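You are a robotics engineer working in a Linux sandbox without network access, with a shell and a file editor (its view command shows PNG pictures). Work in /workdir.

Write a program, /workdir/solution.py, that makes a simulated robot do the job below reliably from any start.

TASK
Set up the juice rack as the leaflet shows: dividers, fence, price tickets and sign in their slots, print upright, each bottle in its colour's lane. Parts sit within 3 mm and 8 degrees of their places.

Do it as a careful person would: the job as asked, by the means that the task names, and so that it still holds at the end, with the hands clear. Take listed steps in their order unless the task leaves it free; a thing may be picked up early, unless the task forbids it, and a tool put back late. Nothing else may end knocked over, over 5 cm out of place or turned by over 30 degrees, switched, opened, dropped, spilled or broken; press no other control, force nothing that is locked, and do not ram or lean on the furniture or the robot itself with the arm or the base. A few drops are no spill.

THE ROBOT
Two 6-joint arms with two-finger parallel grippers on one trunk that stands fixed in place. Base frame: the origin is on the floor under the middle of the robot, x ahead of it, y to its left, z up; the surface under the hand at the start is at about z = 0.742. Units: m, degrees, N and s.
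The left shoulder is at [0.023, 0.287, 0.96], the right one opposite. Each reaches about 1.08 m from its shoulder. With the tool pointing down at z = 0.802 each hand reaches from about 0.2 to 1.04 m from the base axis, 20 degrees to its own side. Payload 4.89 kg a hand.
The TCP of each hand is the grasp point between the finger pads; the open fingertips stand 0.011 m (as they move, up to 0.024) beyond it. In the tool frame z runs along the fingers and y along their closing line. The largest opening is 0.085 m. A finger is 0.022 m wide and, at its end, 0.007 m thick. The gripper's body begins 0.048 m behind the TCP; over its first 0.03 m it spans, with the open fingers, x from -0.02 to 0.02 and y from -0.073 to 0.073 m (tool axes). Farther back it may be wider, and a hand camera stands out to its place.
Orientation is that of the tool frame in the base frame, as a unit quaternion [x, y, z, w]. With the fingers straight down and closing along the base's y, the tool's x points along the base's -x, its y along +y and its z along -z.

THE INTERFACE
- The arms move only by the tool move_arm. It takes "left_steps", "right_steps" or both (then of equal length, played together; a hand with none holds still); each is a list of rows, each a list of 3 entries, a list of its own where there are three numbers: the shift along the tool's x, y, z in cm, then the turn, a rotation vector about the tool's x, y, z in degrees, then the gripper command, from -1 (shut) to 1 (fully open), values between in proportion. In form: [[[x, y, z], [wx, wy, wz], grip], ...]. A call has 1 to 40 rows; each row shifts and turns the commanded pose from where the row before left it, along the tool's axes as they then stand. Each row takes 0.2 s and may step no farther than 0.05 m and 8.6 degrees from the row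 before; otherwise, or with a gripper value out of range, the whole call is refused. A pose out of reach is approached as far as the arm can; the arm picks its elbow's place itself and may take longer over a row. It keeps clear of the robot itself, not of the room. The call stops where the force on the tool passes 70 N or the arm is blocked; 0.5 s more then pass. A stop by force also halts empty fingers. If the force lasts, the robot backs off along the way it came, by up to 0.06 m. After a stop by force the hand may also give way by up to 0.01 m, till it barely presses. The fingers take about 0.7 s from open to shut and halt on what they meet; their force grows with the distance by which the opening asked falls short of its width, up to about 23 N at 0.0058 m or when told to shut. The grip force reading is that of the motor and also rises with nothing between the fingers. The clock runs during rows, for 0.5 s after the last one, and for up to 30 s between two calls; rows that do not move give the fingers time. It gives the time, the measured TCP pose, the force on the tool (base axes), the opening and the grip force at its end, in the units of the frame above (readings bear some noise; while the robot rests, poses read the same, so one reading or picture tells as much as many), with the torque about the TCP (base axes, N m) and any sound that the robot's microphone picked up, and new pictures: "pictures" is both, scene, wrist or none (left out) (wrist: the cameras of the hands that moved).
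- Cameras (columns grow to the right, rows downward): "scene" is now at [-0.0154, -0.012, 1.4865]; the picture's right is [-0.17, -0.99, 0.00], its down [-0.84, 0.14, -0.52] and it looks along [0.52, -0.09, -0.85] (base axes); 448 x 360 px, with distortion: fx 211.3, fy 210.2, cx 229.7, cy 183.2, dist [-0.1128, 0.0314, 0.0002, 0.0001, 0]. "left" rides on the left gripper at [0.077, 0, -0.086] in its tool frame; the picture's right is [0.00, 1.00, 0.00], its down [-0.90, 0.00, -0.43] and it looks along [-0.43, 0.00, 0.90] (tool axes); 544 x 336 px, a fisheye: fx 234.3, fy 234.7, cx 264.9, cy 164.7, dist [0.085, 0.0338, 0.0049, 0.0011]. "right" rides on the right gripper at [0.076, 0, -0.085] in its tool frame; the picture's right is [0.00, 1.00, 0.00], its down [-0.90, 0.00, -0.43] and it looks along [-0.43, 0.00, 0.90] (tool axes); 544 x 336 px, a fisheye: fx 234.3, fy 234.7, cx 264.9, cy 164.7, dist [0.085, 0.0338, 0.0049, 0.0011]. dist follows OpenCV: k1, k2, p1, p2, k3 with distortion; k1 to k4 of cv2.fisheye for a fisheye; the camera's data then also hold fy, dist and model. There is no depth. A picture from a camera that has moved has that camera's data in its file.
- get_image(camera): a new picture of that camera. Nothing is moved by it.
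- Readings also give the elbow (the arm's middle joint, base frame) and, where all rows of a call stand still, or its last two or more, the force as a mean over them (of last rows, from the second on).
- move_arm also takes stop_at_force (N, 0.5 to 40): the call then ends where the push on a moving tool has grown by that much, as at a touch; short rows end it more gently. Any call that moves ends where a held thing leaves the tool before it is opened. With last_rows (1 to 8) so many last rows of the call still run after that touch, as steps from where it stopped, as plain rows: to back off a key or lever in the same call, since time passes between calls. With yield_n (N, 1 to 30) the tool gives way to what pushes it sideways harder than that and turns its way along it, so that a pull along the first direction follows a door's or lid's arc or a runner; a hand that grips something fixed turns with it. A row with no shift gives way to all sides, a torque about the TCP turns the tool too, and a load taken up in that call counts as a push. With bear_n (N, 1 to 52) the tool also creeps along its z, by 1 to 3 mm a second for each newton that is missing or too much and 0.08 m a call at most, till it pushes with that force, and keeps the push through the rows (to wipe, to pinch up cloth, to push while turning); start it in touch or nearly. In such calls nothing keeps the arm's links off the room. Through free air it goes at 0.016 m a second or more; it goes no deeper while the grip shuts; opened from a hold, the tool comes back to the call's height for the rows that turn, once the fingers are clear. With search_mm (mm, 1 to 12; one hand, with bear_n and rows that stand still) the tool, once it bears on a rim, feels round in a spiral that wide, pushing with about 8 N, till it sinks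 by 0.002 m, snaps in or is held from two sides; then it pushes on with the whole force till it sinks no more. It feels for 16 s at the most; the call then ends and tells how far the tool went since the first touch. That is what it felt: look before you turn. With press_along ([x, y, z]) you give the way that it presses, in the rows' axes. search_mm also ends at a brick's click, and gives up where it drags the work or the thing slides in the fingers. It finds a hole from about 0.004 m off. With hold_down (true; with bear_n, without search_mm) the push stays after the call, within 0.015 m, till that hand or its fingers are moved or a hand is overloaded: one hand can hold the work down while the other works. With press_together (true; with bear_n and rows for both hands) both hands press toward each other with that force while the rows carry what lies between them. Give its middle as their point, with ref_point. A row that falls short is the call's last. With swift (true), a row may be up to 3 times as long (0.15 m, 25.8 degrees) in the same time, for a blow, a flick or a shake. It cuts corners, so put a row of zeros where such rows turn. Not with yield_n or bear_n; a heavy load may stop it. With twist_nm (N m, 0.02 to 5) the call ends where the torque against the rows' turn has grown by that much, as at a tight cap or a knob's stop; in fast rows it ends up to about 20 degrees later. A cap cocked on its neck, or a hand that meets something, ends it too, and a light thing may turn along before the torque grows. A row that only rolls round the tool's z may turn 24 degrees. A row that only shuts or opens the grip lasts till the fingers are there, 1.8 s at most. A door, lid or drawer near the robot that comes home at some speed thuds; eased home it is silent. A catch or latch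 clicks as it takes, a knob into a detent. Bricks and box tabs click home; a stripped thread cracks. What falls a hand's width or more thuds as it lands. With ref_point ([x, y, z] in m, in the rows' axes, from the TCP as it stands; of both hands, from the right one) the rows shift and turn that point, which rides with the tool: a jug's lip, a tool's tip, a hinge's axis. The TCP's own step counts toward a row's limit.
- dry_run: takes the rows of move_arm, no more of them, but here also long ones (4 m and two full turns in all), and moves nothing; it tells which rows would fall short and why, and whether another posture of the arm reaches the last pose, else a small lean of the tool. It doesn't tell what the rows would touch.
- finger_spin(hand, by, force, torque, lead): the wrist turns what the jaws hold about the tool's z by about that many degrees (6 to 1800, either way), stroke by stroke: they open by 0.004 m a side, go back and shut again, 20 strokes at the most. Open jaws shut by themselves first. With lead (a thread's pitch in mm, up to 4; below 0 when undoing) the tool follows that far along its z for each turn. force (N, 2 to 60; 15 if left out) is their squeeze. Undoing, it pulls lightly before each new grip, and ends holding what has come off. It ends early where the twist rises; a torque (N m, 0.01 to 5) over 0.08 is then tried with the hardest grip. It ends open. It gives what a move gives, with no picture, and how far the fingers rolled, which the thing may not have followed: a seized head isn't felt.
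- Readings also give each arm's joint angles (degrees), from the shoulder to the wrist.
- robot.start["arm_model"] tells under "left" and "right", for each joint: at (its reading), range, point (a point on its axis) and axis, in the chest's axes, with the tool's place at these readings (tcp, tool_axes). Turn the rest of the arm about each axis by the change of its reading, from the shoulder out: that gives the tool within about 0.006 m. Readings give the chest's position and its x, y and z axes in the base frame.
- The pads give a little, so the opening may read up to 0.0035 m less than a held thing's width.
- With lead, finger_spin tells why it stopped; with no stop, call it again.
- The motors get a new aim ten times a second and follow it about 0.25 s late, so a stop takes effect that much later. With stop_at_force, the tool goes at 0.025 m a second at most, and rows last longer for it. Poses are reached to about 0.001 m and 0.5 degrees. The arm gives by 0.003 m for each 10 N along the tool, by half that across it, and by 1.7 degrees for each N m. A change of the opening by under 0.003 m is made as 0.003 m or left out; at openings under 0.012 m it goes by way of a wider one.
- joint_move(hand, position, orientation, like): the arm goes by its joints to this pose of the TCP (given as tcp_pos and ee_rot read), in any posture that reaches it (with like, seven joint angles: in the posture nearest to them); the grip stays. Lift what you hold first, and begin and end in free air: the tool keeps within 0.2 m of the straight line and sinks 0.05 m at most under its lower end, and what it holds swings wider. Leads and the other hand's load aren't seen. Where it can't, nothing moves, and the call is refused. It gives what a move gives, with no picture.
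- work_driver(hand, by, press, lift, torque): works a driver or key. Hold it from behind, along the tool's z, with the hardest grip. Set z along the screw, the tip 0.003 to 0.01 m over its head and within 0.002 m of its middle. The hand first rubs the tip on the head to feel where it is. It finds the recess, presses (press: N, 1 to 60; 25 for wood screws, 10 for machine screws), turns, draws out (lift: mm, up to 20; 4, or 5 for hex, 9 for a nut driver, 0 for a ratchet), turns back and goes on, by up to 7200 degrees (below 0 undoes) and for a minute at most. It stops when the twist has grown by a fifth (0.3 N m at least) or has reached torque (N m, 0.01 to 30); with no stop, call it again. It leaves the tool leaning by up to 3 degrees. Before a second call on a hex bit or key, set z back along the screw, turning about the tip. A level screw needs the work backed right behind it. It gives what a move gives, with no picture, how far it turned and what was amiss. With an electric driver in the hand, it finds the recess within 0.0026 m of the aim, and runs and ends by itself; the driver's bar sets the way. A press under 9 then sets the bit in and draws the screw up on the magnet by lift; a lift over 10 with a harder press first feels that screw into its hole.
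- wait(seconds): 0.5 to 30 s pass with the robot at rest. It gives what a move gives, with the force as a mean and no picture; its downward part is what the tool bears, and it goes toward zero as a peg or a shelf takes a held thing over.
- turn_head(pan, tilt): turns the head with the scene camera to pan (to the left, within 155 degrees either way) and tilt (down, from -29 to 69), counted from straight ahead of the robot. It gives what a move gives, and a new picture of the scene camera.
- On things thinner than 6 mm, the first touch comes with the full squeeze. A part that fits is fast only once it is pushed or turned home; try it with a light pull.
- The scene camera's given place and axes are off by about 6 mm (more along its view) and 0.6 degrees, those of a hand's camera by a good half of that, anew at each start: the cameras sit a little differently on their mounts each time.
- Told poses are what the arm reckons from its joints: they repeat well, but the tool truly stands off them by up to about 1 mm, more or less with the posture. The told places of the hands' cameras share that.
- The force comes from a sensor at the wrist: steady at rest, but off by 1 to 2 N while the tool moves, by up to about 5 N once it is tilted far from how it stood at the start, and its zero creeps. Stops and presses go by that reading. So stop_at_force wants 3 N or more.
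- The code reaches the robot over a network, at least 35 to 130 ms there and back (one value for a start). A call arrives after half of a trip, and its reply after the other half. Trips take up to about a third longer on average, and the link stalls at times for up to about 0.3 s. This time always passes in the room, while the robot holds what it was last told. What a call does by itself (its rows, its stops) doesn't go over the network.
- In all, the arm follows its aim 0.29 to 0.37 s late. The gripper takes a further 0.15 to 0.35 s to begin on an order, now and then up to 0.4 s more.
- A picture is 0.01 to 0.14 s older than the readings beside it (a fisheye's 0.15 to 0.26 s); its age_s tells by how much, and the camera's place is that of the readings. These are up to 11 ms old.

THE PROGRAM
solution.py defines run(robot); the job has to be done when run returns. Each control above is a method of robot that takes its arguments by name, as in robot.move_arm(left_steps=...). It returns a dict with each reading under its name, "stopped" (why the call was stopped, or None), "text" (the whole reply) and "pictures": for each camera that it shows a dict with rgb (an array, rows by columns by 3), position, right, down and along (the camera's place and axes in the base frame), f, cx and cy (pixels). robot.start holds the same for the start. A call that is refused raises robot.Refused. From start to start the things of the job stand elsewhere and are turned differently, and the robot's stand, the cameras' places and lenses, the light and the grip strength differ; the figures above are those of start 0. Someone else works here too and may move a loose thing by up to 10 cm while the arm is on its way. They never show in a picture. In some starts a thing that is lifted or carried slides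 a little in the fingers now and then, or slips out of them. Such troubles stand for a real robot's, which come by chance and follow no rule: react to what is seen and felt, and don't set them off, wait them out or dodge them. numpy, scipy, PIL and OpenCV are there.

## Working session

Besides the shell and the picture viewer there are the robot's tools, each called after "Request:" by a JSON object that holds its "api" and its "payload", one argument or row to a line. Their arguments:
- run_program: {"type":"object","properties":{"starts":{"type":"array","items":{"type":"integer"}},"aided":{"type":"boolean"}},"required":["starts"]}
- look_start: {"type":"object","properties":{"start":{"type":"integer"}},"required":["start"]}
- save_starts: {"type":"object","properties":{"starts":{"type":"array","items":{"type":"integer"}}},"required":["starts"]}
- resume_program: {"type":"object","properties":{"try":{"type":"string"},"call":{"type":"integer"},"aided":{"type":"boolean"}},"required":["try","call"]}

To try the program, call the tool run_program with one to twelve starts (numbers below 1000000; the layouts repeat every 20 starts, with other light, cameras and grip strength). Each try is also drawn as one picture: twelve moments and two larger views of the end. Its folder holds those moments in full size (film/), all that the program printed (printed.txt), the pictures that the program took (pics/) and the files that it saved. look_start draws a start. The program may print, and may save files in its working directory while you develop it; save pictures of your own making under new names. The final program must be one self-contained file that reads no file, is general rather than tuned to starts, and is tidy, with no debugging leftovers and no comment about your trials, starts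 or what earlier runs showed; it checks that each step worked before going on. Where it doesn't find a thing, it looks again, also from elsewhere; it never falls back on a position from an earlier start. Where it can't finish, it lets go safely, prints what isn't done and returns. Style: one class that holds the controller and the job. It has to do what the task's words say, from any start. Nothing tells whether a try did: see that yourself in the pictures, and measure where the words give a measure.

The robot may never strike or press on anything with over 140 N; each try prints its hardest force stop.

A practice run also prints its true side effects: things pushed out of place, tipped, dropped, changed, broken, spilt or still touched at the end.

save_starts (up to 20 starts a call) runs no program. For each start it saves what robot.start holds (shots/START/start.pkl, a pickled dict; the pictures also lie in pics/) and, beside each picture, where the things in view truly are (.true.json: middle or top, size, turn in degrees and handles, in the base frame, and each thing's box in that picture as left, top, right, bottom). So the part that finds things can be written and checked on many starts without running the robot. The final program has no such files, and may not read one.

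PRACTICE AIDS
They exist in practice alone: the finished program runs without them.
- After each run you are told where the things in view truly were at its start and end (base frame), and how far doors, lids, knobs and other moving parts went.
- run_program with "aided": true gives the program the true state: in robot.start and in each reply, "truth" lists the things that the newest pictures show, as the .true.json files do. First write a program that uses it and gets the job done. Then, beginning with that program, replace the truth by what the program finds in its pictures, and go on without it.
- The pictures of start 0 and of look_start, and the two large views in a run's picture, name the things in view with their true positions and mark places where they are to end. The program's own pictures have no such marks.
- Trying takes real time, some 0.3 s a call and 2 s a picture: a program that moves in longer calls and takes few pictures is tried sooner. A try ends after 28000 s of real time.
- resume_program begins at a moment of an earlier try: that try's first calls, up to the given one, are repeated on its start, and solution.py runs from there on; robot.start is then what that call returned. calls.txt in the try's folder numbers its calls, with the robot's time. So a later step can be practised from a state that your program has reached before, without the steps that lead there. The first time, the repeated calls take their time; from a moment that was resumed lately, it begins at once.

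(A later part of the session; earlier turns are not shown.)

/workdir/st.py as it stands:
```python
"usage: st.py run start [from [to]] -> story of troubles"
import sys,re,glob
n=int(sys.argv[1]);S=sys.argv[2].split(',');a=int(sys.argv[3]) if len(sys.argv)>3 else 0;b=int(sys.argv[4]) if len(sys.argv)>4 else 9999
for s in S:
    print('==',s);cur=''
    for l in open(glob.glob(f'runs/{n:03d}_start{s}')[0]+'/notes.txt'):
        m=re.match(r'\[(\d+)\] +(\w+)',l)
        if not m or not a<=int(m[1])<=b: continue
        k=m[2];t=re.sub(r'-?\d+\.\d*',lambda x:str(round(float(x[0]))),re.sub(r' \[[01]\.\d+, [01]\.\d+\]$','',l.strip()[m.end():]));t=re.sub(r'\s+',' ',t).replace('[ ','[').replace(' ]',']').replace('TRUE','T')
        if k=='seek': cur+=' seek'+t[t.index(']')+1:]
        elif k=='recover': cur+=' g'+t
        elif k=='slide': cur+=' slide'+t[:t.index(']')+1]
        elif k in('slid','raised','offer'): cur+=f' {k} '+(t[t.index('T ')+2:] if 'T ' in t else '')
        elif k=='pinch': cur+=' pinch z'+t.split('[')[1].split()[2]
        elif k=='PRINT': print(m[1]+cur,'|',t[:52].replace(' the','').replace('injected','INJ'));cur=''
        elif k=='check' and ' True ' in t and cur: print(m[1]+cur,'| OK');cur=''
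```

Request:
{"api": "run_program", "payload": {
  "starts": [40,42,43,44,46,47,48,49,50,51,53,57],
  "aided": true
}}

```text
start 40: the program ran to its end; ended at 2031 s after 735 calls; force stops 0; side effects: none; picture: runs/026_start40/film.png
truly, at the start (base frame, m): grey juice rack middle [0.497, -0.022, 0.804], turned -6.0 degrees; red sign middle [0.469, 0.215, 0.781], turned 0.0 degrees; clear fence middle [0.469, 0.17, 0.779], turned 0.0 degrees; white divider middle [0.507, 0.125, 0.775], turned 0.0 degrees; white divider middle [0.394, 0.125, 0.775], turned 0.0 degrees; pink price ticket middle [0.304, 0.125, 0.767], turned 0.0 degrees; yellow price ticket middle [0.324, 0.215, 0.767], turned 0.0 degrees; green price ticket middle [0.324, 0.17, 0.767], turned 0.0 degrees; pink juice bottle middle [0.458, -0.16, 0.803], turned -105.0 degrees; pink juice bottle middle [0.335, -0.23, 0.803], turned -96.0 degrees; yellow juice bottle middle [0.398, -0.228, 0.803], turned -88.0 degrees; yellow juice bottle middle [0.332, -0.164, 0.803], turned -62.0 degrees; green juice bottle middle [0.461, -0.225, 0.803], turned -71.0 degrees; green juice bottle middle [0.395, -0.162, 0.803], turned -79.0 degrees; silver foot middle [0.514, 0.295, 0.761], turned 90.0 degrees; grey parts holder middle [0.419, 0.17, 0.75], turned -90.0 degrees
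truly, at the end (base frame, m): grey juice rack middle [0.497, -0.022, 0.804], turned -6.0 degrees; red sign middle [0.469, 0.215, 0.781], turned 0.0 degrees; clear fence middle [0.492, -0.07, 0.78], turned -6.0 degrees; white divider middle [0.528, -0.017, 0.776], turned 83.0 degrees; white divider middle [0.469, -0.009, 0.776], turned 83.0 degrees; pink price ticket middle [0.304, 0.124, 0.767], turned 0.0 degrees; yellow price ticket middle [0.3, -0.01, 0.743], turned 17.0 degrees; green price ticket middle [0.55, -0.096, 0.768], turned -6.0 degrees; pink juice bottle middle [0.442, 0.022, 0.815], turned -105.0 degrees; pink juice bottle middle [0.435, -0.032, 0.815], turned -96.0 degrees; yellow juice bottle middle [0.501, 0.015, 0.815], turned -87.0 degrees; yellow juice bottle middle [0.496, -0.038, 0.815], turned -63.0 degrees; green juice bottle middle [0.56, 0.008, 0.815], turned -71.0 degrees; green juice bottle middle [0.554, -0.045, 0.815], turned -78.0 degrees; silver stem middle [0.55, 0.438, 0.796], turned 90.0 degrees; red ticket holder middle [0.522, 0.382, 0.766], turned 180.0 degrees
Giving up: 12 attempts at the yellow ticket failed. Not done: yellow t
real 3135

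start 42: the program ran to its end; ended at 437 s after 195 calls; force stops 0; side effects: none; picture: runs/026_start42/film.png
truly, at the start (base frame, m): grey juice rack middle [0.539, -0.024, 0.804], turned 100.0 degrees; red sign middle [0.469, 0.215, 0.781], turned 0.0 degrees; clear fence middle [0.469, 0.17, 0.779], turned 0.0 degrees; white divider middle [0.507, 0.125, 0.775], turned 0.0 degrees; white divider middle [0.394, 0.125, 0.775], turned 0.0 degrees; pink price ticket middle [0.304, 0.125, 0.767], turned 0.0 degrees; yellow price ticket middle [0.324, 0.215, 0.767], turned 0.0 degrees; green price ticket middle [0.324, 0.17, 0.767], turned 0.0 degrees; pink juice bottle middle [0.476, -0.184, 0.803], turned -107.0 degrees; pink juice bottle middle [0.351, -0.251, 0.803], turned -98.0 degrees; yellow juice bottle middle [0.414, -0.251, 0.803], turned -90.0 degrees; yellow juice bottle middle [0.35, -0.185, 0.803], turned -64.0 degrees; green juice bottle middle [0.477, -0.25, 0.803], turned -73.0 degrees; green juice bottle middle [0.413, -0.185, 0.803], turned -81.0 degrees; orange t-shirt middle [0.631, -0.43, 0.762], its own corners (two of the hem, then the upper outer ends) [[0.581, -0.453, 0.743], [0.635, -0.424, 0.742], [0.664, -0.492, 0.741], [0.587, -0.315, 0.741]], the middle of its top edge [0.676, -0.395, 0.742], 22% lying open; price stand leaflet middle [0.79, 0.415, 0.873], turned -90.0 degrees
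truly, at the end (base frame, m): grey juice rack middle [0.539, -0.024, 0.804], turned 100.0 degrees; red sign middle [0.469, 0.215, 0.781], turned 0.0 degrees; clear fence middle [0.586, -0.016, 0.78], turned -80.0 degrees; white divider middle [0.524, 0.003, 0.776], turned 10.0 degrees; white divider middle [0.535, -0.056, 0.776], turned 10.0 degrees; pink price ticket middle [0.304, 0.125, 0.767], turned 0.0 degrees; yellow price ticket middle [0.324, 0.215, 0.767], turned 0.0 degrees; green price ticket middle [0.324, 0.17, 0.767], turned 0.0 degrees; pink juice bottle middle [0.476, -0.184, 0.803], turned -107.0 degrees; pink juice bottle middle [0.351, -0.251, 0.803], turned -98.0 degrees; yellow juice bottle middle [0.414, -0.251, 0.803], turned -90.0 degrees; yellow juice bottle middle [0.502, -0.031, 0.815], turned -64.0 degrees; green juice bottle middle [0.491, 0.028, 0.815], turned -72.0 degrees; green juice bottle middle [0.413, -0.185, 0.803], turned -81.0 degrees; silver stem middle [0.55, 0.438, 0.796], turned 90.0 degrees; red ticket holder middle [0.522, 0.382, 0.766], turned -180.0 degrees
Giving up: 12 attempts at the yellow bottle failed. Not done: yellow b
real 732

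start 43: the program ran to its end; ended at 1052 s after 426 calls; force stops 0; side effects: none; picture: runs/026_start43/film.png
truly, at the start (base frame, m): grey juice rack middle [0.452, -0.087, 0.804], turned 75.0 degrees; red sign middle [0.479, 0.161, 0.781], turned 3.0 degrees; clear fence middle [0.482, 0.116, 0.779], turned 3.0 degrees; white divider middle [0.522, 0.072, 0.775], turned 3.0 degrees; white divider middle [0.409, 0.067, 0.775], turned 3.0 degrees; pink price ticket middle [0.319, 0.063, 0.767], turned 3.0 degrees; yellow price ticket middle [0.335, 0.154, 0.767], turned 3.0 degrees; green price ticket middle [0.337, 0.109, 0.767], turned 3.0 degrees; pink juice bottle middle [0.532, -0.247, 0.803], turned -107.0 degrees; pink juice bottle middle [0.406, -0.313, 0.803], turned -98.0 degrees; yellow juice bottle middle [0.469, -0.313, 0.803], turned -90.0 degrees; yellow juice bottle middle [0.406, -0.247, 0.803], turned -64.0 degrees; green juice bottle middle [0.532, -0.313, 0.803], turned -73.0 degrees; green juice bottle middle [0.469, -0.247, 0.803], turned -81.0 degrees; orange t-shirt middle [0.681, -0.48, 0.762], its own corners (two of the hem, then the upper outer ends) [[0.631, -0.503, 0.743], [0.685, -0.474, 0.742], [0.714, -0.542, 0.741], [0.637, -0.365, 0.741]], the middle of its top edge [0.726, -0.445, 0.742], 22% lying open; silver foot middle [0.564, 0.245, 0.761], turned 90.0 degrees
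truly, at the end (base frame, m): grey juice rack middle [0.452, -0.087, 0.804], turned 75.0 degrees; red sign middle [0.383, -0.069, 0.888], turned 75.0 degrees; clear fence middle [0.499, -0.099, 0.78], turned 75.0 degrees; white divider middle [0.45, -0.056, 0.776], turned -15.0 degrees; white divider middle [0.435, -0.114, 0.776], turned -15.0 degrees; pink price ticket middle [0.503, -0.163, 0.768], turned 75.0 degrees; yellow price ticket middle [0.516, -0.104, 0.768], turned 75.0 degrees; green price ticket middle [0.534, -0.046, 0.768], turned 75.0 degrees; pink juice bottle middle [0.4, -0.135, 0.815], turned -107.0 degrees; pink juice bottle middle [0.452, -0.148, 0.815], turned -98.0 degrees; yellow juice bottle middle [0.468, -0.09, 0.815], turned -91.0 degrees; yellow juice bottle middle [0.416, -0.079, 0.815], turned -64.0 degrees; green juice bottle middle [0.431, -0.019, 0.815], turned -73.0 degrees; green juice bottle middle [0.483, -0.035, 0.815], turned -81.0 degrees; silver stem middle [0.6, 0.388, 0.796], turned 90.0 degrees; red ticket holder middle [0.572, 0.332, 0.766], turned -180.0 degrees
real 1615

start 44: the program ran to its end; ended at 750 s after 237 calls; force stops 0; side effects: none; picture: runs/026_start44/film.png
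truly, at the start (base frame, m): grey juice rack middle [0.583, 0.001, 0.804], turned 169.0 degrees; red sign middle [0.588, 0.236, 0.781], turned -2.0 degrees; clear fence middle [0.587, 0.191, 0.779], turned -2.0 degrees; white divider middle [0.623, 0.145, 0.775], turned -2.0 degrees; white divider middle [0.51, 0.148, 0.775], turned -2.0 degrees; pink price ticket middle [0.42, 0.151, 0.767], turned -2.0 degrees; yellow price ticket middle [0.443, 0.241, 0.767], turned -2.0 degrees; green price ticket middle [0.442, 0.196, 0.767], turned -2.0 degrees; pink juice bottle middle [0.532, -0.147, 0.803], turned -107.0 degrees; pink juice bottle middle [0.406, -0.213, 0.803], turned -98.0 degrees; yellow juice bottle middle [0.469, -0.213, 0.803], turned -90.0 degrees; yellow juice bottle middle [0.406, -0.147, 0.803], turned -64.0 degrees; green juice bottle middle [0.532, -0.213, 0.803], turned -73.0 degrees; green juice bottle middle [0.469, -0.147, 0.803], turned -81.0 degrees; bottle tray middle [0.469, -0.18, 0.756], turned -90.0 degrees; price stand leaflet middle [0.84, 0.465, 0.873], turned -90.0 degrees
truly, at the end (base frame, m): grey juice rack middle [0.583, 0.001, 0.804], turned 169.0 degrees; red sign middle [0.588, 0.236, 0.781], turned -2.0 degrees; clear fence middle [0.587, 0.191, 0.779], turned -2.0 degrees; white divider middle [0.622, 0.097, 0.753], turned -2.0 degrees; white divider middle [0.51, 0.148, 0.775], turned -2.0 degrees; pink price ticket middle [0.42, 0.151, 0.767], turned -2.0 degrees; yellow price ticket middle [0.443, 0.24, 0.767], turned -2.0 degrees; green price ticket middle [0.442, 0.196, 0.767], turned -2.0 degrees; pink juice bottle middle [0.532, -0.147, 0.803], turned -107.0 degrees; pink juice bottle middle [0.406,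 -0.213, 0.803], turned -98.0 degrees; yellow juice bottle middle [0.469, -0.213, 0.803], turned -90.0 degrees; yellow juice bottle middle [0.406, -0.147, 0.803], turned -64.0 degrees; green juice bottle middle [0.532, -0.213, 0.803], turned -73.0 degrees; green juice bottle middle [0.469, -0.147, 0.803], turned -81.0 degrees; silver stem middle [0.6, 0.488, 0.796], turned 90.0 degrees; red ticket holder middle [0.572, 0.432, 0.766], turned 180.0 degrees
Giving up: 12 attempts at the divider failed. Not done: divider, divid
real 1429

start 46: the program ran to its end; ended at 800 s after 341 calls; force stops 0; side effects: none; picture: runs/026_start46/film.png
truly, at the start (base frame, m): grey juice rack middle [0.489, -0.109, 0.804], turned -2.0 degrees; red sign middle [0.626, 0.152, 0.781], turned -3.0 degrees; clear fence middle [0.624, 0.107, 0.779], turned -3.0 degrees; white divider middle [0.659, 0.06, 0.775], turned -3.0 degrees; white divider middle [0.546, 0.066, 0.775], turned -3.0 degrees; pink price ticket middle [0.457, 0.071, 0.767], turned -3.0 degrees; yellow price ticket middle [0.481, 0.16, 0.767], turned -3.0 degrees; green price ticket middle [0.479, 0.115, 0.767], turned -3.0 degrees; pink juice bottle middle [0.589, -0.239, 0.803], turned -107.0 degrees; pink juice bottle middle [0.463, -0.306, 0.803], turned -98.0 degrees; yellow juice bottle middle [0.526, -0.306, 0.803], turned -90.0 degrees; yellow juice bottle middle [0.463, -0.24, 0.803], turned -64.0 degrees; green juice bottle middle [0.589, -0.305, 0.803], turned -73.0 degrees; green juice bottle middle [0.526, -0.24, 0.803], turned -81.0 degrees; grey parts holder middle [0.574, 0.11, 0.75], turned -93.0 degrees; bottle tray middle [0.526, -0.273, 0.756], turned -90.0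 degrees
truly, at the end (base frame, m): grey juice rack middle [0.489, -0.109, 0.804], turned -2.0 degrees; red sign middle [0.492, -0.038, 0.888], turned -2.0 degrees; clear fence middle [0.488, -0.158, 0.78], turned -2.0 degrees; white divider middle [0.52, -0.101, 0.776], turned 88.0 degrees; white divider middle [0.46, -0.1, 0.776], turned 88.0 degrees; pink price ticket middle [0.427, -0.177, 0.768], turned -2.0 degrees; yellow price ticket middle [0.487, -0.177, 0.768], turned -2.0 degrees; green price ticket middle [0.547, -0.18, 0.768], turned -2.0 degrees; pink juice bottle middle [0.429, -0.124, 0.815], turned -105.0 degrees; pink juice bottle middle [0.431, -0.07, 0.815], turned -97.0 degrees; yellow juice bottle middle [0.488, -0.126, 0.815], turned -90.0 degrees; yellow juice bottle middle [0.49, -0.072, 0.815], turned -64.0 degrees; green juice bottle middle [0.548, -0.128, 0.815], turned -73.0 degrees; green juice bottle middle [0.55, -0.073, 0.815], turned -81.0 degrees; silver stem middle [0.65, 0.388, 0.796], turned 90.0 degrees; red ticket holder middle [0.622, 0.332, 0.766], turned -180.0 degrees
real 1102

start 47: the program ran to its end; ended at 805 s after 266 calls; force stops 0; side effects: none; picture: runs/026_start47/film.png
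truly, at the start (base frame, m): grey juice rack middle [0.493, -0.001, 0.804], turned -88.0 degrees; red sign middle [0.497, 0.241, 0.781], turned -2.0 degrees; clear fence middle [0.495, 0.197, 0.779], turned -2.0 degrees; white divider middle [0.531, 0.15, 0.775], turned -2.0 degrees; white divider middle [0.418, 0.155, 0.775], turned -2.0 degrees; pink price ticket middle [0.328, 0.158, 0.767], turned -2.0 degrees; yellow price ticket middle [0.352, 0.247, 0.767], turned -2.0 degrees; green price ticket middle [0.35, 0.202, 0.767], turned -2.0 degrees; pink juice bottle middle [0.532, -0.147, 0.803], turned -107.0 degrees; pink juice bottle middle [0.406, -0.213, 0.803], turned -98.0 degrees; yellow juice bottle middle [0.469, -0.213, 0.803], turned -90.0 degrees; yellow juice bottle middle [0.406, -0.147, 0.803], turned -64.0 degrees; green juice bottle middle [0.532, -0.213, 0.803], turned -73.0 degrees; green juice bottle middle [0.469, -0.147, 0.803], turned -81.0 degrees; folded orange t-shirt middle [0.399, -0.375, 0.771], turned -89.0 degrees; bottle tray middle [0.469, -0.18, 0.756], turned -90.0 degrees
truly, at the end (base frame, m): grey juice rack middle [0.493, -0.002, 0.804], turned -89.0 degrees; red sign middle [0.497, 0.244, 0.781], turned -2.0 degrees; clear fence middle [0.495, 0.199, 0.779], turned -2.0 degrees; white divider middle [0.543, 0.124, 0.755], turned -2.0 degrees; white divider middle [0.419, 0.156, 0.775], turned -2.0 degrees; pink price ticket middle [0.329, 0.159, 0.767], turned -2.0 degrees; yellow price ticket middle [0.352, 0.248, 0.767], turned -2.0 degrees; green price ticket middle [0.35, 0.203, 0.767], turned -2.0 degrees; pink juice bottle middle [0.532, -0.147, 0.803], turned -107.0 degrees; pink juice bottle middle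 [0.406, -0.213, 0.803], turned -98.0 degrees; yellow juice bottle middle [0.469, -0.213, 0.803], turned -90.0 degrees; yellow juice bottle middle [0.406, -0.147, 0.803], turned -64.0 degrees; green juice bottle middle [0.532, -0.213, 0.803], turned -73.0 degrees; green juice bottle middle [0.469, -0.147, 0.803], turned -81.0 degrees; folded orange t-shirt middle [0.399, -0.375, 0.771], turned -89.0 degrees; silver stem middle [0.6, 0.488, 0.796], turned 90.0 degrees
Giving up: 12 attempts at the divider failed. Not done: divider, divid
real 1473

start 48: the program ran to its end; ended at 1216 s after 489 calls; force stops 1, the hardest at 82 N; side effects: none; picture: runs/026_start48/film.png
truly, at the start (base frame, m): grey juice rack middle [0.371, 0.068, 0.804], turned 99.0 degrees; red sign middle [0.479, 0.308, 0.781], turned 1.0 degrees; clear fence middle [0.48, 0.263, 0.779], turned 1.0 degrees; white divider middle [0.519, 0.219, 0.775], turned 1.0 degrees; white divider middle [0.406, 0.216, 0.775], turned 1.0 degrees; pink price ticket middle [0.316, 0.214, 0.767], turned 1.0 degrees; yellow price ticket middle [0.334, 0.304, 0.767], turned 1.0 degrees; green price ticket middle [0.335, 0.259, 0.767], turned 1.0 degrees; pink juice bottle middle [0.482, -0.097, 0.803], turned -107.0 degrees; pink juice bottle middle [0.356, -0.163, 0.803], turned -98.0 degrees; yellow juice bottle middle [0.419, -0.163, 0.803], turned -90.0 degrees; yellow juice bottle middle [0.356, -0.097, 0.803], turned -64.0 degrees; green juice bottle middle [0.482, -0.163, 0.803], turned -73.0 degrees; green juice bottle middle [0.419, -0.097, 0.803], turned -81.0 degrees; grey parts holder middle [0.43, 0.262, 0.75], turned -89.0 degrees; silver foot middle [0.514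, 0.395, 0.761], turned 90.0 degrees
truly, at the end (base frame, m): grey juice rack middle [0.371, 0.068, 0.804], turned 99.0 degrees; red sign middle [0.479, 0.308, 0.781], turned 1.0 degrees; clear fence middle [0.419, 0.075, 0.78], turned -81.0 degrees; white divider middle [0.358, 0.096, 0.776], turned 9.0 degrees; white divider middle [0.367, 0.037, 0.776], turned 9.0 degrees; pink price ticket middle [0.316, 0.214, 0.767], turned 1.0 degrees; yellow price ticket middle [0.494, -0.032, 0.743], turned -68.0 degrees; green price ticket middle [0.43, 0.138, 0.768], turned -81.0 degrees; pink juice bottle middle [0.344, 0.002, 0.815], turned -107.0 degrees; pink juice bottle middle [0.398, 0.011, 0.815], turned -98.0 degrees; yellow juice bottle middle [0.335, 0.062, 0.815], turned -90.0 degrees; yellow juice bottle middle [0.388, 0.071, 0.815], turned -64.0 degrees; green juice bottle middle [0.325, 0.122, 0.815], turned -73.0 degrees; green juice bottle middle [0.378, 0.13, 0.815], turned -81.0 degrees; silver stem middle [0.55, 0.538, 0.796], turned 90.0 degrees; red ticket holder middle [0.522, 0.482, 0.766], turned -180.0 degrees
Giving up: 12 attempts at the yellow ticket failed. Not done: yellow t
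real 2065

start 49: the program ran to its end; ended at 1455 s after 589 calls; force stops 0; side effects: none; picture: runs/026_start49/film.png
truly, at the start (base frame, m): grey juice rack middle [0.45, -0.117, 0.804], turned -87.0 degrees; red sign middle [0.469, 0.115, 0.781], turned 0.0 degrees; clear fence middle [0.469, 0.07, 0.779], turned 0.0 degrees; white divider middle [0.507, 0.025, 0.775], turned 0.0 degrees; white divider middle [0.394, 0.025, 0.775], turned 0.0 degrees; pink price ticket middle [0.304, 0.025, 0.767], turned 0.0 degrees; yellow price ticket middle [0.324, 0.115, 0.767], turned 0.0 degrees; green price ticket middle [0.324, 0.07, 0.767], turned 0.0 degrees; pink juice bottle middle [0.485, -0.286, 0.803], turned -111.0 degrees; pink juice bottle middle [0.355, -0.343, 0.803], turned -102.0 degrees; yellow juice bottle middle [0.418, -0.348, 0.803], turned -94.0 degrees; yellow juice bottle middle [0.359, -0.277, 0.803], turned -68.0 degrees; green juice bottle middle [0.481, -0.352, 0.803], turned -77.0 degrees; green juice bottle middle [0.422, -0.282, 0.803], turned -85.0 degrees; orange t-shirt middle [0.631, -0.53, 0.762], its own corners (two of the hem, then the upper outer ends) [[0.581, -0.553, 0.743], [0.635, -0.524, 0.742], [0.664, -0.592, 0.741], [0.587, -0.415, 0.741]], the middle of its top edge [0.676, -0.495, 0.742], 22% lying open; folded orange t-shirt middle [0.349, -0.525, 0.771], turned -89.0 degrees
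truly, at the end (base frame, m): grey juice rack middle [0.449, -0.117, 0.804], turned -86.0 degrees; red sign middle [0.52, -0.113, 0.888], turned -86.0 degrees; clear fence middle [0.401, -0.121, 0.78], turned -86.0 degrees; white divider middle [0.46, -0.147, 0.776], turned 4.0 degrees; white divider middle [0.457, -0.087, 0.776], turned 4.0 degrees; pink price ticket middle [0.377, -0.062, 0.768], turned -86.0 degrees; yellow price ticket middle [0.381, -0.121, 0.768], turned -86.0 degrees; green price ticket middle [0.385, -0.182, 0.768], turned -86.0 degrees; pink juice bottle middle [0.484, -0.055, 0.815], turned -111.0 degrees; pink juice bottle middle [0.429, -0.058, 0.815], turned -102.0 degrees; yellow juice bottle middle [0.487, -0.115, 0.815], turned -93.0 degrees; yellow juice bottle middle [0.433, -0.118, 0.815], turned -68.0 degrees; green juice bottle middle [0.491, -0.175, 0.815], turned -76.0 degrees; green juice bottle middle [0.437, -0.178, 0.815], turned -85.0 degrees; silver stem middle [0.55, 0.338, 0.796], turned 90.0 degrees; red ticket holder middle [0.522, 0.282, 0.766], turned -180.0 degrees
real 2282

start 50: the program ran to its end; ended at 898 s after 370 calls; force stops 0; side effects: none; picture: runs/026_start50/film.png
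truly, at the start (base frame, m): grey juice rack middle [0.652, -0.015, 0.804], turned 171.0 degrees; red sign middle [0.669, 0.215, 0.781], turned 0.0 degrees; clear fence middle [0.669, 0.17, 0.779], turned 0.0 degrees; white divider middle [0.707, 0.125, 0.775], turned 0.0 degrees; white divider middle [0.594, 0.125, 0.775], turned 0.0 degrees; pink price ticket middle [0.504, 0.125, 0.767], turned 0.0 degrees; yellow price ticket middle [0.524, 0.215, 0.767], turned 0.0 degrees; green price ticket middle [0.524, 0.17, 0.767], turned 0.0 degrees; pink juice bottle middle [0.661, -0.185, 0.803], turned -103.0 degrees; pink juice bottle middle [0.539, -0.258, 0.803], turned -94.0 degrees; yellow juice bottle middle [0.602, -0.254, 0.803], turned -86.0 degrees; yellow juice bottle middle [0.535, -0.193, 0.803], turned -60.0 degrees; green juice bottle middle [0.665, -0.25, 0.803], turned -69.0 degrees; green juice bottle middle [0.598, -0.189, 0.803], turned -77.0 degrees; folded orange t-shirt middle [0.549, -0.424, 0.771], turned -89.0 degrees; folded orange t-shirt middle [0.559, -0.42, 0.75], turned -91.0 degrees
truly, at the end (base frame, m): grey juice rack middle [0.652, -0.015, 0.804], turned 171.0 degrees; red sign middle [0.641, -0.086, 0.888], turned -9.0 degrees; clear fence middle [0.66, 0.032, 0.78], turned -9.0 degrees; white divider middle [0.62, -0.02, 0.776], turned 81.0 degrees; white divider middle [0.68, -0.029, 0.776], turned 81.0 degrees; pink price ticket middle [0.722, 0.043, 0.768], turned -9.0 degrees; yellow price ticket middle [0.663, 0.053, 0.768], turned -9.0 degrees; green price ticket middle [0.603, 0.062, 0.768], turned -9.0 degrees; pink juice bottle middle [0.705, -0.062, 0.815], turned -104.0 degrees; pink juice bottle middle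 [0.713, -0.008, 0.815], turned -94.0 degrees; yellow juice bottle middle [0.646, -0.052, 0.815], turned -86.0 degrees; yellow juice bottle middle [0.653, 0.001, 0.815], turned -60.0 degrees; green juice bottle middle [0.586, -0.042, 0.815], turned -69.0 degrees; green juice bottle middle [0.594, 0.01, 0.815], turned -77.0 degrees; silver stem middle [0.75, 0.438, 0.796], turned 90.0 degrees; red ticket holder middle [0.722, 0.382, 0.766], turned -180.0 degrees
real 1425

start 51: the program ran to its end; ended at 1093 s after 436 calls; force stops 0; side effects: none; picture: runs/026_start51/film.png
truly, at the start (base frame, m): grey juice rack middle [0.51, -0.001, 0.804], turned -174.0 degrees; red sign middle [0.469, 0.215, 0.781], turned 0.0 degrees; clear fence middle [0.469, 0.17, 0.779], turned 0.0 degrees; white divider middle [0.507, 0.125, 0.775], turned 0.0 degrees; white divider middle [0.394, 0.125, 0.775], turned 0.0 degrees; pink price ticket middle [0.304, 0.125, 0.767], turned 0.0 degrees; yellow price ticket middle [0.324, 0.215, 0.767], turned 0.0 degrees; green price ticket middle [0.324, 0.17, 0.767], turned 0.0 degrees; pink juice bottle middle [0.514, -0.173, 0.803], turned -102.0 degrees; pink juice bottle middle [0.394, -0.25, 0.803], turned -93.0 degrees; yellow juice bottle middle [0.457, -0.244, 0.803], turned -85.0 degrees; yellow juice bottle middle [0.389, -0.184, 0.803], turned -59.0 degrees; green juice bottle middle [0.52, -0.239, 0.803], turned -68.0 degrees; green juice bottle middle [0.451, -0.179, 0.803], turned -76.0 degrees; silver foot middle [0.514, 0.295, 0.761], turned 90.0 degrees; grey parts holder middle [0.419, 0.17, 0.75], turned -90.0 degrees
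truly, at the end (base frame, m): grey juice rack middle [0.51, -0.001, 0.804], turned -174.0 degrees; red sign middle [0.519, -0.072, 0.888], turned -174.0 degrees; clear fence middle [0.505, 0.048, 0.78], turned 6.0 degrees; white divider middle [0.481, -0.013, 0.776], turned -84.0 degrees; white divider middle [0.542, -0.007, 0.776], turned -84.0 degrees; pink price ticket middle [0.562, 0.074, 0.768], turned 6.0 degrees; yellow price ticket middle [0.503, 0.067, 0.768], turned 6.0 degrees; green price ticket middle [0.443, 0.061, 0.768], turned 6.0 degrees; pink juice bottle middle [0.567, 0.021, 0.815], turned -102.0 degrees; pink juice bottle middle [0.573, -0.032, 0.815], turned -93.0 degrees; yellow juice bottle middle [0.515, -0.039, 0.815], turned -85.0 degrees; yellow juice bottle middle [0.509, 0.015, 0.815], turned -59.0 degrees; green juice bottle middle [0.449, 0.009, 0.815], turned -68.0 degrees; green juice bottle middle [0.456, -0.046, 0.815], turned -76.0 degrees; silver stem middle [0.55, 0.438, 0.796], turned 90.0 degrees; red ticket holder middle [0.522, 0.382, 0.766], turned 180.0 degrees
real 1684

start 53: the program ran to its end; ended at 966 s after 398 calls; force stops 0; side effects: none; picture: runs/026_start53/film.png
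truly, at the start (base frame, m): grey juice rack middle [0.464, -0.053, 0.804], turned -172.0 degrees; red sign middle [0.46, 0.199, 0.781], turned 2.0 degrees; clear fence middle [0.462, 0.154, 0.779], turned 2.0 degrees; white divider middle [0.502, 0.11, 0.775], turned 2.0 degrees; white divider middle [0.389, 0.106, 0.775], turned 2.0 degrees; pink price ticket middle [0.299, 0.102, 0.767], turned 2.0 degrees; yellow price ticket middle [0.316, 0.193, 0.767], turned 2.0 degrees; green price ticket middle [0.317, 0.148, 0.767], turned 2.0 degrees; pink juice bottle middle [0.482, -0.197, 0.803], turned -107.0 degrees; pink juice bottle middle [0.356, -0.263, 0.803], turned -98.0 degrees; yellow juice bottle middle [0.419, -0.263, 0.803], turned -90.0 degrees; yellow juice bottle middle [0.356, -0.197, 0.803], turned -64.0 degrees; green juice bottle middle [0.482, -0.263, 0.803], turned -73.0 degrees; green juice bottle middle [0.419, -0.197, 0.803], turned -81.0 degrees; orange t-shirt middle [0.631, -0.43, 0.762], its own corners (two of the hem, then the upper outer ends) [[0.58, -0.453, 0.743], [0.635, -0.424, 0.742], [0.663, -0.492, 0.741], [0.587, -0.315, 0.741]], the middle of its top edge [0.676, -0.395, 0.742], 22% lying open; folded orange t-shirt middle [0.349, -0.425, 0.771], turned -89.0 degrees
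truly, at the end (base frame, m): grey juice rack middle [0.464, -0.053, 0.804], turned -172.0 degrees; red sign middle [0.473, -0.124, 0.888], turned 8.0 degrees; clear fence middle [0.458, -0.005, 0.78], turned 8.0 degrees; white divider middle [0.435, -0.066, 0.776], turned -82.0 degrees; white divider middle [0.495, -0.059, 0.776], turned -82.0 degrees; pink price ticket middle [0.514, 0.023, 0.768], turned 8.0 degrees; yellow price ticket middle [0.455, 0.015, 0.768], turned 8.0 degrees; green price ticket middle [0.395, 0.008, 0.768], turned -172.0 degrees; pink juice bottle middle [0.529, -0.083, 0.815], turned -107.0 degrees; pink juice bottle middle [0.522, -0.029, 0.815], turned -94.0 degrees; yellow juice bottle middle [0.462, -0.036, 0.815], turned -90.0 degrees; yellow juice bottle middle [0.468, -0.09, 0.815], turned -64.0 degrees; green juice bottle middle [0.402, -0.044, 0.815], turned -73.0 degrees; green juice bottle middle [0.409, -0.099, 0.815], turned -80.0 degrees; silver stem middle [0.55, 0.438, 0.796], turned 90.0 degrees; red ticket holder middle [0.522, 0.382, 0.766], turned 180.0 degrees
real 1469

start 57: the program ran to its end; ended at 1246 s after 389 calls; force stops 0; side effects: none; picture: runs/026_start57/film.png
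truly, at the start (base frame, m): grey juice rack middle [0.578, -0.078, 0.804], turned 146.0 degrees; red sign middle [0.519, 0.165, 0.781], turned 0.0 degrees; clear fence middle [0.519, 0.12, 0.779], turned 0.0 degrees; white divider middle [0.557, 0.075, 0.775], turned 0.0 degrees; white divider middle [0.444, 0.075, 0.775], turned 0.0 degrees; pink price ticket middle [0.354, 0.075, 0.767], turned 0.0 degrees; yellow price ticket middle [0.374, 0.165, 0.767], turned 0.0 degrees; green price ticket middle [0.374, 0.12, 0.767], turned 0.0 degrees; pink juice bottle middle [0.532, -0.247, 0.803], turned -107.0 degrees; pink juice bottle middle [0.406, -0.313, 0.803], turned -98.0 degrees; yellow juice bottle middle [0.469, -0.313, 0.803], turned -90.0 degrees; yellow juice bottle middle [0.406, -0.247, 0.803], turned -64.0 degrees; green juice bottle middle [0.532, -0.313, 0.803], turned -73.0 degrees; green juice bottle middle [0.469, -0.247, 0.803], turned -81.0 degrees; folded orange t-shirt middle [0.399, -0.475, 0.771], turned -89.0 degrees; bottle tray middle [0.469, -0.28, 0.756], turned -90.0 degrees
truly, at the end (base frame, m): grey juice rack middle [0.578, -0.078, 0.804], turned 146.0 degrees; red sign middle [0.519, 0.164, 0.781], turned 1.0 degrees; clear fence middle [0.489, 0.119, 0.759], turned -2.0 degrees; white divider middle [0.548, -0.069, 0.776], turned 56.0 degrees; white divider middle [0.598, -0.102, 0.776], turned 56.0 degrees; pink price ticket middle [0.355, 0.072, 0.767], turned 1.0 degrees; yellow price ticket middle [0.373, 0.161, 0.767], turned 1.0 degrees; green price ticket middle [0.374, 0.117, 0.767], turned 1.0 degrees; pink juice bottle middle [0.532, -0.247, 0.803], turned -107.0 degrees; pink juice bottle middle [0.406,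 -0.313, 0.803], turned -98.0 degrees; yellow juice bottle middle [0.469, -0.313, 0.803], turned -90.0 degrees; yellow juice bottle middle [0.406, -0.247, 0.803], turned -64.0 degrees; green juice bottle middle [0.532, -0.313, 0.803], turned -73.0 degrees; green juice bottle middle [0.469, -0.247, 0.803], turned -81.0 degrees; silver stem middle [0.6, 0.388, 0.796], turned 90.0 degrees; red ticket holder middle [0.572, 0.332, 0.766], turned -180.0 degrees
solution.py:1025: UserWarning: Gimbal lock detected. Setting third angle to zero since it is not possible to uniquely determine all angles.
  self.slide(part, self.way_out(part, step.slides))
Giving up: 12 attempts at the fence failed. Not done: fence, green bot
real 2094
```

```bash
cd /workdir; python st.py 26 40,42,43,44,46,47,48,49,50,51,53,57 | sed 's/ had to be slid into.*/ slid/; s/ticket: [a-z]* ticket/t/; s/divider: divider/d/' | cut -c1-160
```

```text
== 40
71 |  fence: [INJ down]
99 seek [486 -69 758 -6 0 78] T [0 1 0] 77 g 0 0 slide [-180 17 0] slid [33 -12 1] 90 |  fence: fence slid
120 seek [335 -56 753 0 -6 90] T [0 0 1] 90 g 2 0 |  fence: hand met something on its way
166 seek [335 -56 752 0 -7 90] T [0 1 1] 90 g 1 0 pinch z-2 offer [0 0 1] 45 | OK
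230 |  yellow bottle: yellow bottle left fingers
283 |  green ticket: it is not seen sitting in its place
330 seek [550 -105 760 -6 1 114] T [1 0 0] 114 g 1 0 pinch z-4 offer [0 0 0] 45 | OK
338 |  yellow ticket: [INJ transit]
374 seek seek seek |  yellow ticket: no yellow ticket is in sight
410 seek seek seek |  yellow ticket: no yellow ticket is in sight
446 seek seek seek |  yellow ticket: no yellow ticket is in sight
482 seek seek seek |  yellow ticket: no yellow ticket is in sight
518 seek seek seek |  yellow ticket: no yellow ticket is in sight
554 seek seek seek |  yellow ticket: no yellow ticket is in sight
590 seek seek seek |  yellow ticket: no yellow ticket is in sight
626 seek seek seek |  yellow ticket: no yellow ticket is in sight
662 seek seek seek |  yellow ticket: no yellow ticket is in sight
698 seek seek seek |  yellow ticket: no yellow ticket is in sight
734 seek seek seek |  yellow ticket: no yellow ticket is in sight
734 |  Giving up: 12 attempts at yellow ticket failed.
== 42
31 |  divider: [INJ lift]
132 |  yellow bottle: it is not seen sitting in its place
138 |  yellow bottle: no yellow bottle is in sight
142 |  yellow bottle: no yellow bottle is in sight
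148 |  yellow bottle: no yellow bottle is in sight
154 |  yellow bottle: no yellow bottle is in sight
160 |  yellow bottle: no yellow bottle is in sight
166 |  yellow bottle: no yellow bottle is in sight
172 |  yellow bottle: no yellow bottle is in sight
178 |  yellow bottle: no yellow bottle is in sight
184 |  yellow bottle: no yellow bottle is in sight
188 |  yellow bottle: no yellow bottle is in sight
194 |  yellow bottle: no yellow bottle is in sight
194 |  Giving up: 12 attempts at yellow bottle failed.
== 43
50 |  divider: [INJ lift]
87 |  fence: [INJ transit]
140 seek seek [476 99 760 -3 0 90] T [-2 0 0] 90 g 2 0 pinch z0 offer [-2 0 -1] 45 |  fence: it is not seen sitting in its place
309 |  pink ticket: [INJ transit]
372 seek seek seek [392 -19 871 40 -8 88] T [0 0 -1] 88 g 2 0 pinch z-2 offer [0 1 -1] 45 | OK
380 |  sign: [INJ transit]
425 seek seek [458 106 758 -162 0 0] T [1 -1 0] 0 | OK
== 44
31 |  divider: [INJ lift]
52 seek [622 125 746 -2 2 75] T [1 0 -1] 75 g 0 0 |  d lies where fingers cannot 
70 seek [622 125 747 -2 2 76] T [1 -1 0] 75 g 0 0 |  d lies where fingers cannot 
88 seek [621 125 746 -2 2 75] T [1 0 0] 75 g 0 0 |  d lies where fingers cannot 
106 seek [622 125 747 -2 2 75] T [1 -1 0] 75 g 0 0 |  d lies where fingers cannot 
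126 seek [621 125 746 -2 2 75] T [1 0 0] 75 g 0 0 |  d lies where fingers cannot 
144 seek [621 125 746 -2 2 75] T [1 0 0] 75 g 0 0 |  d lies where fingers cannot 
162 seek [621 125 746 -2 2 75] T [1 -1 0] 75 g 0 0 |  d lies where fingers cannot 
180 seek [621 125 746 -2 2 75] T [2 -1 0] 75 g 0 0 |  d lies where fingers cannot 
200 seek [621 125 746 -2 2 75] T [1 0 0] 75 g 0 0 |  d lies where fingers cannot 
218 seek [621 125 746 -2 2 76] T [1 0 0] 75 g 0 0 |  d lies where fingers cannot 
236 seek [621 125 746 -2 2 76] T [1 0 0] 75 g 0 0 |  d lies where fingers cannot 
236 |  Giving up: 12 attempts at divider failed. Not d
== 46
182 |  green ticket: [INJ lift]
206 |  green ticket: slot's end was not felt
216 |  green ticket: slot's end was not felt
226 |  green ticket: slot's end was not felt
236 |  green ticket: slot's end was not felt
246 |  green ticket: slot's end was not felt
309 |  sign: [INJ lift]
== 47
31 |  divider: [INJ lift]
54 seek [530 152 757 -2 0 67] T [0 0 -1] 68 g 0 0 slide [25 13 0] slid [-23 -7 12] 71 |  d slid
73 seek [531 153 758 -2 0 70] T [0 -1 -1] 71 g 0 0 |  d lies where fingers cannot 
96 seek [531 153 758 -2 0 70] T [0 0 0] 71 g 0 0 slide [18 17 0] slid [-18 -7 16] 72 |  d slid
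115 seek [531 153 758 -2 0 72] T [0 0 0] 72 g 0 0 |  d lies where fingers cannot 
138 seek [531 153 758 -2 0 71] T [0 0 0] 72 g 0 0 slide [25 13 0] slid [-23 -5 13] 74 |  d slid
157 seek [532 154 758 -2 0 73] T [0 0 0] 74 g 0 0 |  d lies where fingers cannot 
180 seek [532 154 758 -2 0 73] T [0 0 0] 74 g 0 0 slide [18 17 0] slid [-16 -6 16] 76 |  d slid
199 seek [532 154 758 -2 0 76] T [1 0 0] 76 g 0 0 |  d lies where fingers cannot 
222 seek [532 154 758 -2 0 76] T [1 0 0] 76 g 0 0 slide [18 17 0] slid [-10 -9 11] 90 |  d slid
246 seek [538 98 743 178 0 65] T [0 0 0] 115 g 0 0 slide [10 16 0] slid [4 7 -8] 90 |  d slid
265 seek [542 98 744 178 0 65] T [0 0 0] 115 g 0 0 |  d lies where fingers cannot 
265 |  Giving up: 12 attempts at divider failed. Not d
== 48
31 |  divider: [INJ lift]
64 seek [540 180 744 -20 0 90] T [0 0 -1] 90 g 2 0 pinch z0 offer [0 0 0] 45 |  d left fingers
230 |  green ticket: [INJ lift]
268 |  yellow ticket: [INJ down]
298 seek [463 162 743 92 0 90] T [0 0 0] 90 g 1 0 pinch z0 offer [1 0 0] 45 |  yellow ticket: arm fell short
301 |  yellow ticket: stopped in row 7 (right hand): f
328 seek seek |  yellow ticket: stopped in row 8 (right hand): h
349 seek [513 -25 743 -68 0 90] T [0 0 -1] 90 g 1 0 |  yellow ticket: arm fell short
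368 seek [513 -25 743 -68 0 90] T [0 0 -1] 90 g 0 0 slide [3 -6 0] |  yellow ticket: arm fell short
389 seek [513 -25 743 -68 0 90] T [-1 0 -1] 90 g 2 0 |  yellow ticket: arm fell short
408 seek [513 -25 743 -68 0 90] T [0 0 -1] 90 g 1 0 |  yellow ticket: arm fell short
429 seek [513 -24 743 -68 0 90] T [0 0 -1] 90 g 0 0 slide [7 -1 0] |  yellow ticket: arm fell short
448 seek [513 -25 743 -68 0 90] T [0 0 -1] 90 g 2 0 |  yellow ticket: arm fell short
469 seek [513 -24 743 -68 0 90] T [0 0 -1] 90 g 1 0 |  yellow ticket: arm fell short
488 seek [513 -25 743 -68 0 90] T [0 0 0] 90 g 0 0 slide [4 6 0] |  yellow ticket: arm fell short
488 |  Giving up: 12 attempts at yellow ticket failed.
== 49
50 |  divider: [INJ lift]
95 seek seek [379 24 753 180 -7 0] T [0 0 0] 8 | OK
102 |  fence: [INJ lift]
136 seek [469 65 758 180 0 51] T [0 -1 0] 47 g 0 1 raised [0 0 0] 6 |  fence: fence had to be stood up first
150 |  fence: hand met something on its way
164 |  fence: hand met something on its way
210 |  green bottle: it is not seen sitting in its place
333 |  yellow ticket: [INJ transit]
388 seek seek [319 68 759 2 0 90] T [0 0 -1] 90 g 1 1 pinch z-1 offer [1 0 -1] 45 |  yellow ticket: it is not seen sitting in its place
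442 seek seek seek |  yellow ticket: it is not seen sitting in its place
478 |  pink ticket: [INJ transit]
525 seek [294 -75 743 39 0 90] T [1 0 -1] 90 g 2 0 pinch z0 offer [0 1 0] 45 | OK
533 |  sign: [INJ transit]
588 seek seek [437 89 760 -17 0 90] T [0 0 -1] 90 g 2 0 pinch z0 offer [2 0 -1] 45 | OK
== 50
31 |  divider: [INJ transit]
76 seek [652 55 760 -16 0 90] T [-1 0 0] 90 g 2 0 pinch z0 offer [-1 0 0] 45 | OK
84 |  divider: [INJ lift]
117 seek [595 123 757 180 0 55] T [1 0 0] 56 g 0 2 raised [1 0 0] 6 |  d had to be stood up first
322 |  sign: [INJ lift]
369 seek seek [651 216 753 0 4 1] T [-1 -1 0] 4 | OK
== 51
62 |  divider: it is not seen sitting in its place
91 |  divider: it is not seen sitting in its place
127 |  fence: [INJ transit]
161 seek seek seek |  fence: no fence is in sight
198 seek [472 141 757 -178 0 0] T [1 0 1] 0 | OK
354 |  sign: [INJ lift]
376 seek [484 216 766 175 -4 91] T [1 0 0] 90 g 2 0 |  sign: hand met something on its way
422 seek [484 216 766 175 -4 91] T [1 0 0] 90 g 1 0 pinch z-5 offer [-1 0 0] 44 |  sign: it is not seen sitting in its place
== 53
71 |  fence: [INJ down]
100 |  green bottle: it is not seen sitting in its place
155 |  green bottle: green bottle left fingers
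212 |  green ticket: [INJ lift]
260 seek [317 147 759 -179 0 90] T [-1 0 0] 90 g 1 1 pinch z-1 offer [0 0 0] 45 | OK
287 |  pink ticket: [INJ transit]
342 seek seek [343 86 759 2 0 113] T [0 0 0] 113 g 1 0 pinch z-4 offer [0 -3 1] 48 | OK
350 |  sign: [INJ transit]
397 seek seek [453 128 758 -177 0 0] T [0 0 0] 0 | OK
== 57
69 |  fence: [INJ transit]
100 seek seek [518 162 760 -2 0 90] T [0 0 1] 90 g 0 0 slide [-27 -6 0] slid [6 0 0] 90 |  fence: fence slid
124 seek [497 156 760 -1 0 90] T [0 0 1] 90 g 0 0 slide [-5 5 0] slid [1 0 1] 90 |  fence: fence slid
155 seek [493 161 760 -2 0 90] T [0 0 1] 90 g 1 0 pinch z-1 offer [-10 -40 0] 135 |  fence: fence is not where it was
187 seek seek [494 161 760 -2 0 90] T [0 0 1] 90 g 0 0 slide [-6 -3 0] slid [2 0 0] 90 |  fence: fence slid
218 seek [489 158 760 -2 0 90] T [0 0 0] 90 g 2 0 pinch z0 offer [-20 -52 1] 135 |  fence: fence is not where it was
257 seek seek [490 159 760 -2 0 90] T [0 0 1] 90 g 1 0 pinch z0 offer [1 -6 1] 135 |  fence: fence is not where it was
281 seek [347 201 740 0 0 89] T [143 18 43] 90 g 0 0 slide [7 0 0] slid [136 18 43] 90 |  fence: fence slid
305 seek [347 200 741 0 0 89] T [143 17 43] 90 g 0 0 slide [-7 0 0] slid [150 16 43] 90 |  fence: fence slid
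332 seek [377 277 766 0 0 90] T [113 -8 119] 90 g 2 0 pinch z0 |  fence: fingers missed fence
364 seek seek [491 159 760 -2 0 90] T [0 0 1] 90 g 0 0 slide [-2 -7 0] slid [1 0 0] 90 |  fence: fence slid
387 seek [490 153 760 -2 0 90] T [0 0 1] 90 g 1 0 pinch z5 pinch z5 |  fence: fingers did not get down beside fenc
387 |  Giving up: 12 attempts at fence failed. Not don
```

```bash
cd /workdir && n(){ echo "== $1"; awk -F'[][]' "\$2>=$2 && \$2<=$3" runs/026_start$1/notes.txt | grep -v 'survey rack' | sed 's/  */ /g; s/STOP stopped in row/S/; s/the force on the tool changed.*//' | cut -c1-150; }; n 42 122 148; n 49 205 224; n 53 95 114; n 51 52 104 | grep -v 'ticket\|sign\|fence\|S '
```

```text
== 42
[124] track rack [-0.17 0.31 0. 0.1 ] 0.73 0.82
[126] track rack [ 0.11 -0.1 0. -0.09] 0.63 0.76
[127] S 11 (right hand): 
[127] down True [ 0.63 0.05 0.1 -0.18 0.11 0.1 ] [-0.5, 0.2, 0.9]
[132] track rack [ 0.15 0.13 -0. 0.07] 0.57 0.65
[132] check [-0.57 0.33 0.01 -0. 0. 0. ] 0.92 0.89 True None TRUE [-0.7 -0. -0.5] 0 [0.758, 0.873]
[132] PRINT yellow bottle: it is not seen sitting in its place
[136] pink [ 475.45 -184.45 747.38]
[136] pink [ 351.07 -250.34 747.78]
[138] track rack [ 0.36 -0.32 0.02 -0.07] 0.54 0.65
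[138] check [-0.4 0.41 0.01 0. 0. 0. ] 0.76 0.62 True None TRUE [-0.4 -0.2 -0.5] 0 [0.758, 0.873]
[138] PRINT yellow bottle: no yellow bottle is in sight
[140] green [ 413.02 -184.86 744.99]
[140] pink [ 475.14 -184.37 747.78]
[140] pink [ 351.01 -250.55 747.24]
[142] track rack [ 0.33 -0.29 0.01 -0.03] 0.54 0.62
[142] check [-0.26 0.43 0.01 0. 0. 0. ] 0.78 0.66 True None TRUE [-0.3 -0.1 -0.5] 0 [0.758, 0.873]
[142] PRINT yellow bottle: no yellow bottle is in sight
[146] pink [ 350.09 -251.31 745.95]
[146] green [ 413.43 -184.48 744.46]
[146] pink [ 473.48 -185.2 747.21]
[148] track rack [ 0.11 -0.17 0. -0.01] 0.54 0.68
[148] check [-0.2 0.37 0.01 0. 0. 0. ] 0.86 0.79 True None TRUE [-0.4 -0.1 -0.5] 0 [0.758, 0.873]
[148] PRINT yellow bottle: no yellow bottle is in sight
== 49
[205] S 11 (right hand): 
[205] down True [ 0.31 -0.44 0.7 -0.24 -0.21 -0.23] [0.9, -0.1, -1.1]
[210] track rack [ 0.22 0.37 0.07 -0.09] 0.69 0.7
[210] check [ 1.53 -1.76 -0.01 -0. 0. 0. ] 0.93 0.9 False green TRUE [ 0.6 -1.9 -0.5] 0 [0.758, 0.873]
[210] PRINT green bottle: it is not seen sitting in its place
[214] green [ 422.59 -281.35 744.51]
[214] pink [ 484.99 -285.71 746.51]
[214] yellow [ 418.49 -346.24 748. ]
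[214] pink [ 355.72 -342.44 746.47]
[214] yellow [ 359.87 -277.03 746. ]
[214] green [ 493.72 -172.04 749.06]
[216] track rack [ 0.55 0.14 0.06 -0.07] 0.7 0.75
[216] check [ 1.35 -1.65 0.01 -0. 0. 0. ] 0.91 0.88 False green TRUE [ 1.3 -2.1 -0.5] 0 [0.758, 0.873]
[218] green bottle seen [-0.07 0.08 0.01 0. 0. 0. ] 0.74 0.65 green
[220] width 28.4
[223] track rack [ 0.01 -0.13 0.01 0.16] 0.79 0.86
== 53
[95] S 11 (right hand): 
[95] down True [ 0.32 0.43 0.4 0.11 -0.27 0.31] [0.2, 0.3, -1.6]
[100] track rack [ 0.14 -0.34 0.03 -0.13] 0.81 0.82
[100] check [ 1.42 1.52 -0.01 0. 0. 0. ] 0.82 0.75 False green TRUE [ 1.7 1.3 -0.5] 0 [0.758, 0.873]
[100] PRINT green bottle: it is not seen sitting in its place
[102] yellow [ 355.97 -197.24 745.42]
[102] pink [ 481.9 -197.05 746.22]
[102] yellow [ 419.19 -263.01 745.47]
[102] green [ 481.93 -262.39 746.96]
[102] pink [ 356.91 -262.58 746.68]
[102] green [409.52 -97. 749.16]
[104] track rack [-0.76 -0.76 0.04 -0.07] 0.75 0.77
[104] check [ 1.49 1.47 -0.01 0. 0. 0. ] 0.88 0.85 False green TRUE [ 1.7 1.2 -0.5] 0 [0.758, 0.873]
[106] green bottle seen [-0.55 0.2 0.01 0. 0. 0. ] 0.68 0.49 green
[108] width 28.8
[111] track rack [ 0.33 0.56 -0.03 0.11] 0.88 0.91
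[113] track rack [-0.27 -0.35 0.05 0.05] 0.78 0.85
[114] S 11 (right hand): 
[114] down True [ 0.26 0.07 0.2 0.11 -0. 0.16] [-0.1, 0.4, 0.4]
== 51
[52] track rack [-0.53 -0.01 0.1 0.07] 0.26 0.66
[52] above None [ 4.94 27.25] [0.2, 0.1, 0.2] TRUE [ 1.2 -1.2 32. ] 6 [0.774, 0.842]
[53] floor None [4.89 9.45] [0.2, 0.0, -0.2] TRUE [ 1.2 -1.2 14. ] 6 [0.756, 0.825]
[54] end True [-0.59 10.75] [0.2, -1.1, 1.6] TRUE [-4.7 -0.5 16. ] 7 [0.757, 0.826]
[55] down True [5.06 6.05] [0.1, 0.4, 1.6] TRUE [-1.7 -0.9 11. ] 0 [0.758, 0.816]
[60] track rack [ 0.39 0.31 0.12 -0.02] 0.71 0.72
[62] check [-4.01 0.07 5.45 -0.3 6.38 -0.15] 0.97 0.95 False None TRUE [-1.2 -1.6 5. ] 6 [0.747, 0.816]
[62] PRINT divider: it is not seen sitting in its place
[68] holder [420.1 169.84 741.92 0.12 0. 0. ] 0.58
[68] divider [-3.94 -0.01 5.42 -0.46 6.31 -4.31] 0.42 0.26 None
[68] divider [-0.84 0.29 10.02 -0. 0.03 -2.84] 0.34 0.18 None
[70] track rack [-0.11 0.56 0.18 -0.01] 0.72 0.75
[72] check [-3.95 0. 5.53 -0.18 6.37 -0.34] 0.91 0.85 False None TRUE [-1.3 -1.4 5. ] 6 [0.747, 0.816]
[72] divider grip 6.0 [ 0. -0.33 60.24 -0. 0. 0.34] 21.78
[74] divider seen [ 0.23 0.15 0. -0.18 0. 0.14] 0.97 0.6 None
[76] width 2.9
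[79] track rack [ 0.15 -0.3 0.07 0.07] 0.88 0.91
[81] track rack [-1.07 0.1 0.11 0.02] 0.24 0.67
[81] above None [ 2.52 27.23] [-0.4, 0.1, 0.9] TRUE [-2. -2.2 33. ] 6 [0.774, 0.843]
[82] floor None [3.55 9.43] [-0.4, -0.4, 0.4] TRUE [-0.9 -1.4 15. ] 6 [0.757, 0.825]
[83] end True [-0.08 9.93] [0.0, -2.0, 2.5] TRUE [-4.9 -0.9 15. ] 6 [0.757, 0.826]
[84] down True [5.05 5.23] [-0.3, 0.3, 0.9] TRUE [-2.9 -1.1 11. ] 0 [0.757, 0.816]
[89] track rack [ 0.87 -0.24 0.09 -0.07] 0.73 0.79
[91] check [-7.86 0.09 5.89 -0.26 6.38 -0.38] 0.93 0.89 False None TRUE [-5.8 -0.9 6. ] 7 [0.747, 0.816]
[91] PRINT divider: it is not seen sitting in its place
[97] holder [420.1 169.96 741.98 0.1 0. 0. ] 0.57
[97] divider [-3.55 0.04 5.36 -0.01 6.3 -0.84] 0.39 0.16 None
[97] divider [-1.02 0.29 10.02 0. 0.04 -2.97] 0.36 0.14 None
[99] track rack [0.11 0.23 0.11 0.08] 0.74 0.82
[101] check [-7.86 0.13 5.82 -0.21 6.36 -0.28] 0.98 0.99 False None TRUE [-6.2 -0.9 6. ] 7 [0.747, 0.816]
[101] divider grip 6.0 [-0. -0.26 60.24 0. 0. 0.28] 22.08
[103] divider seen [-0.31 0.05 -0. -0.16 0. 0.2 ] 0.96 0.37 None
```

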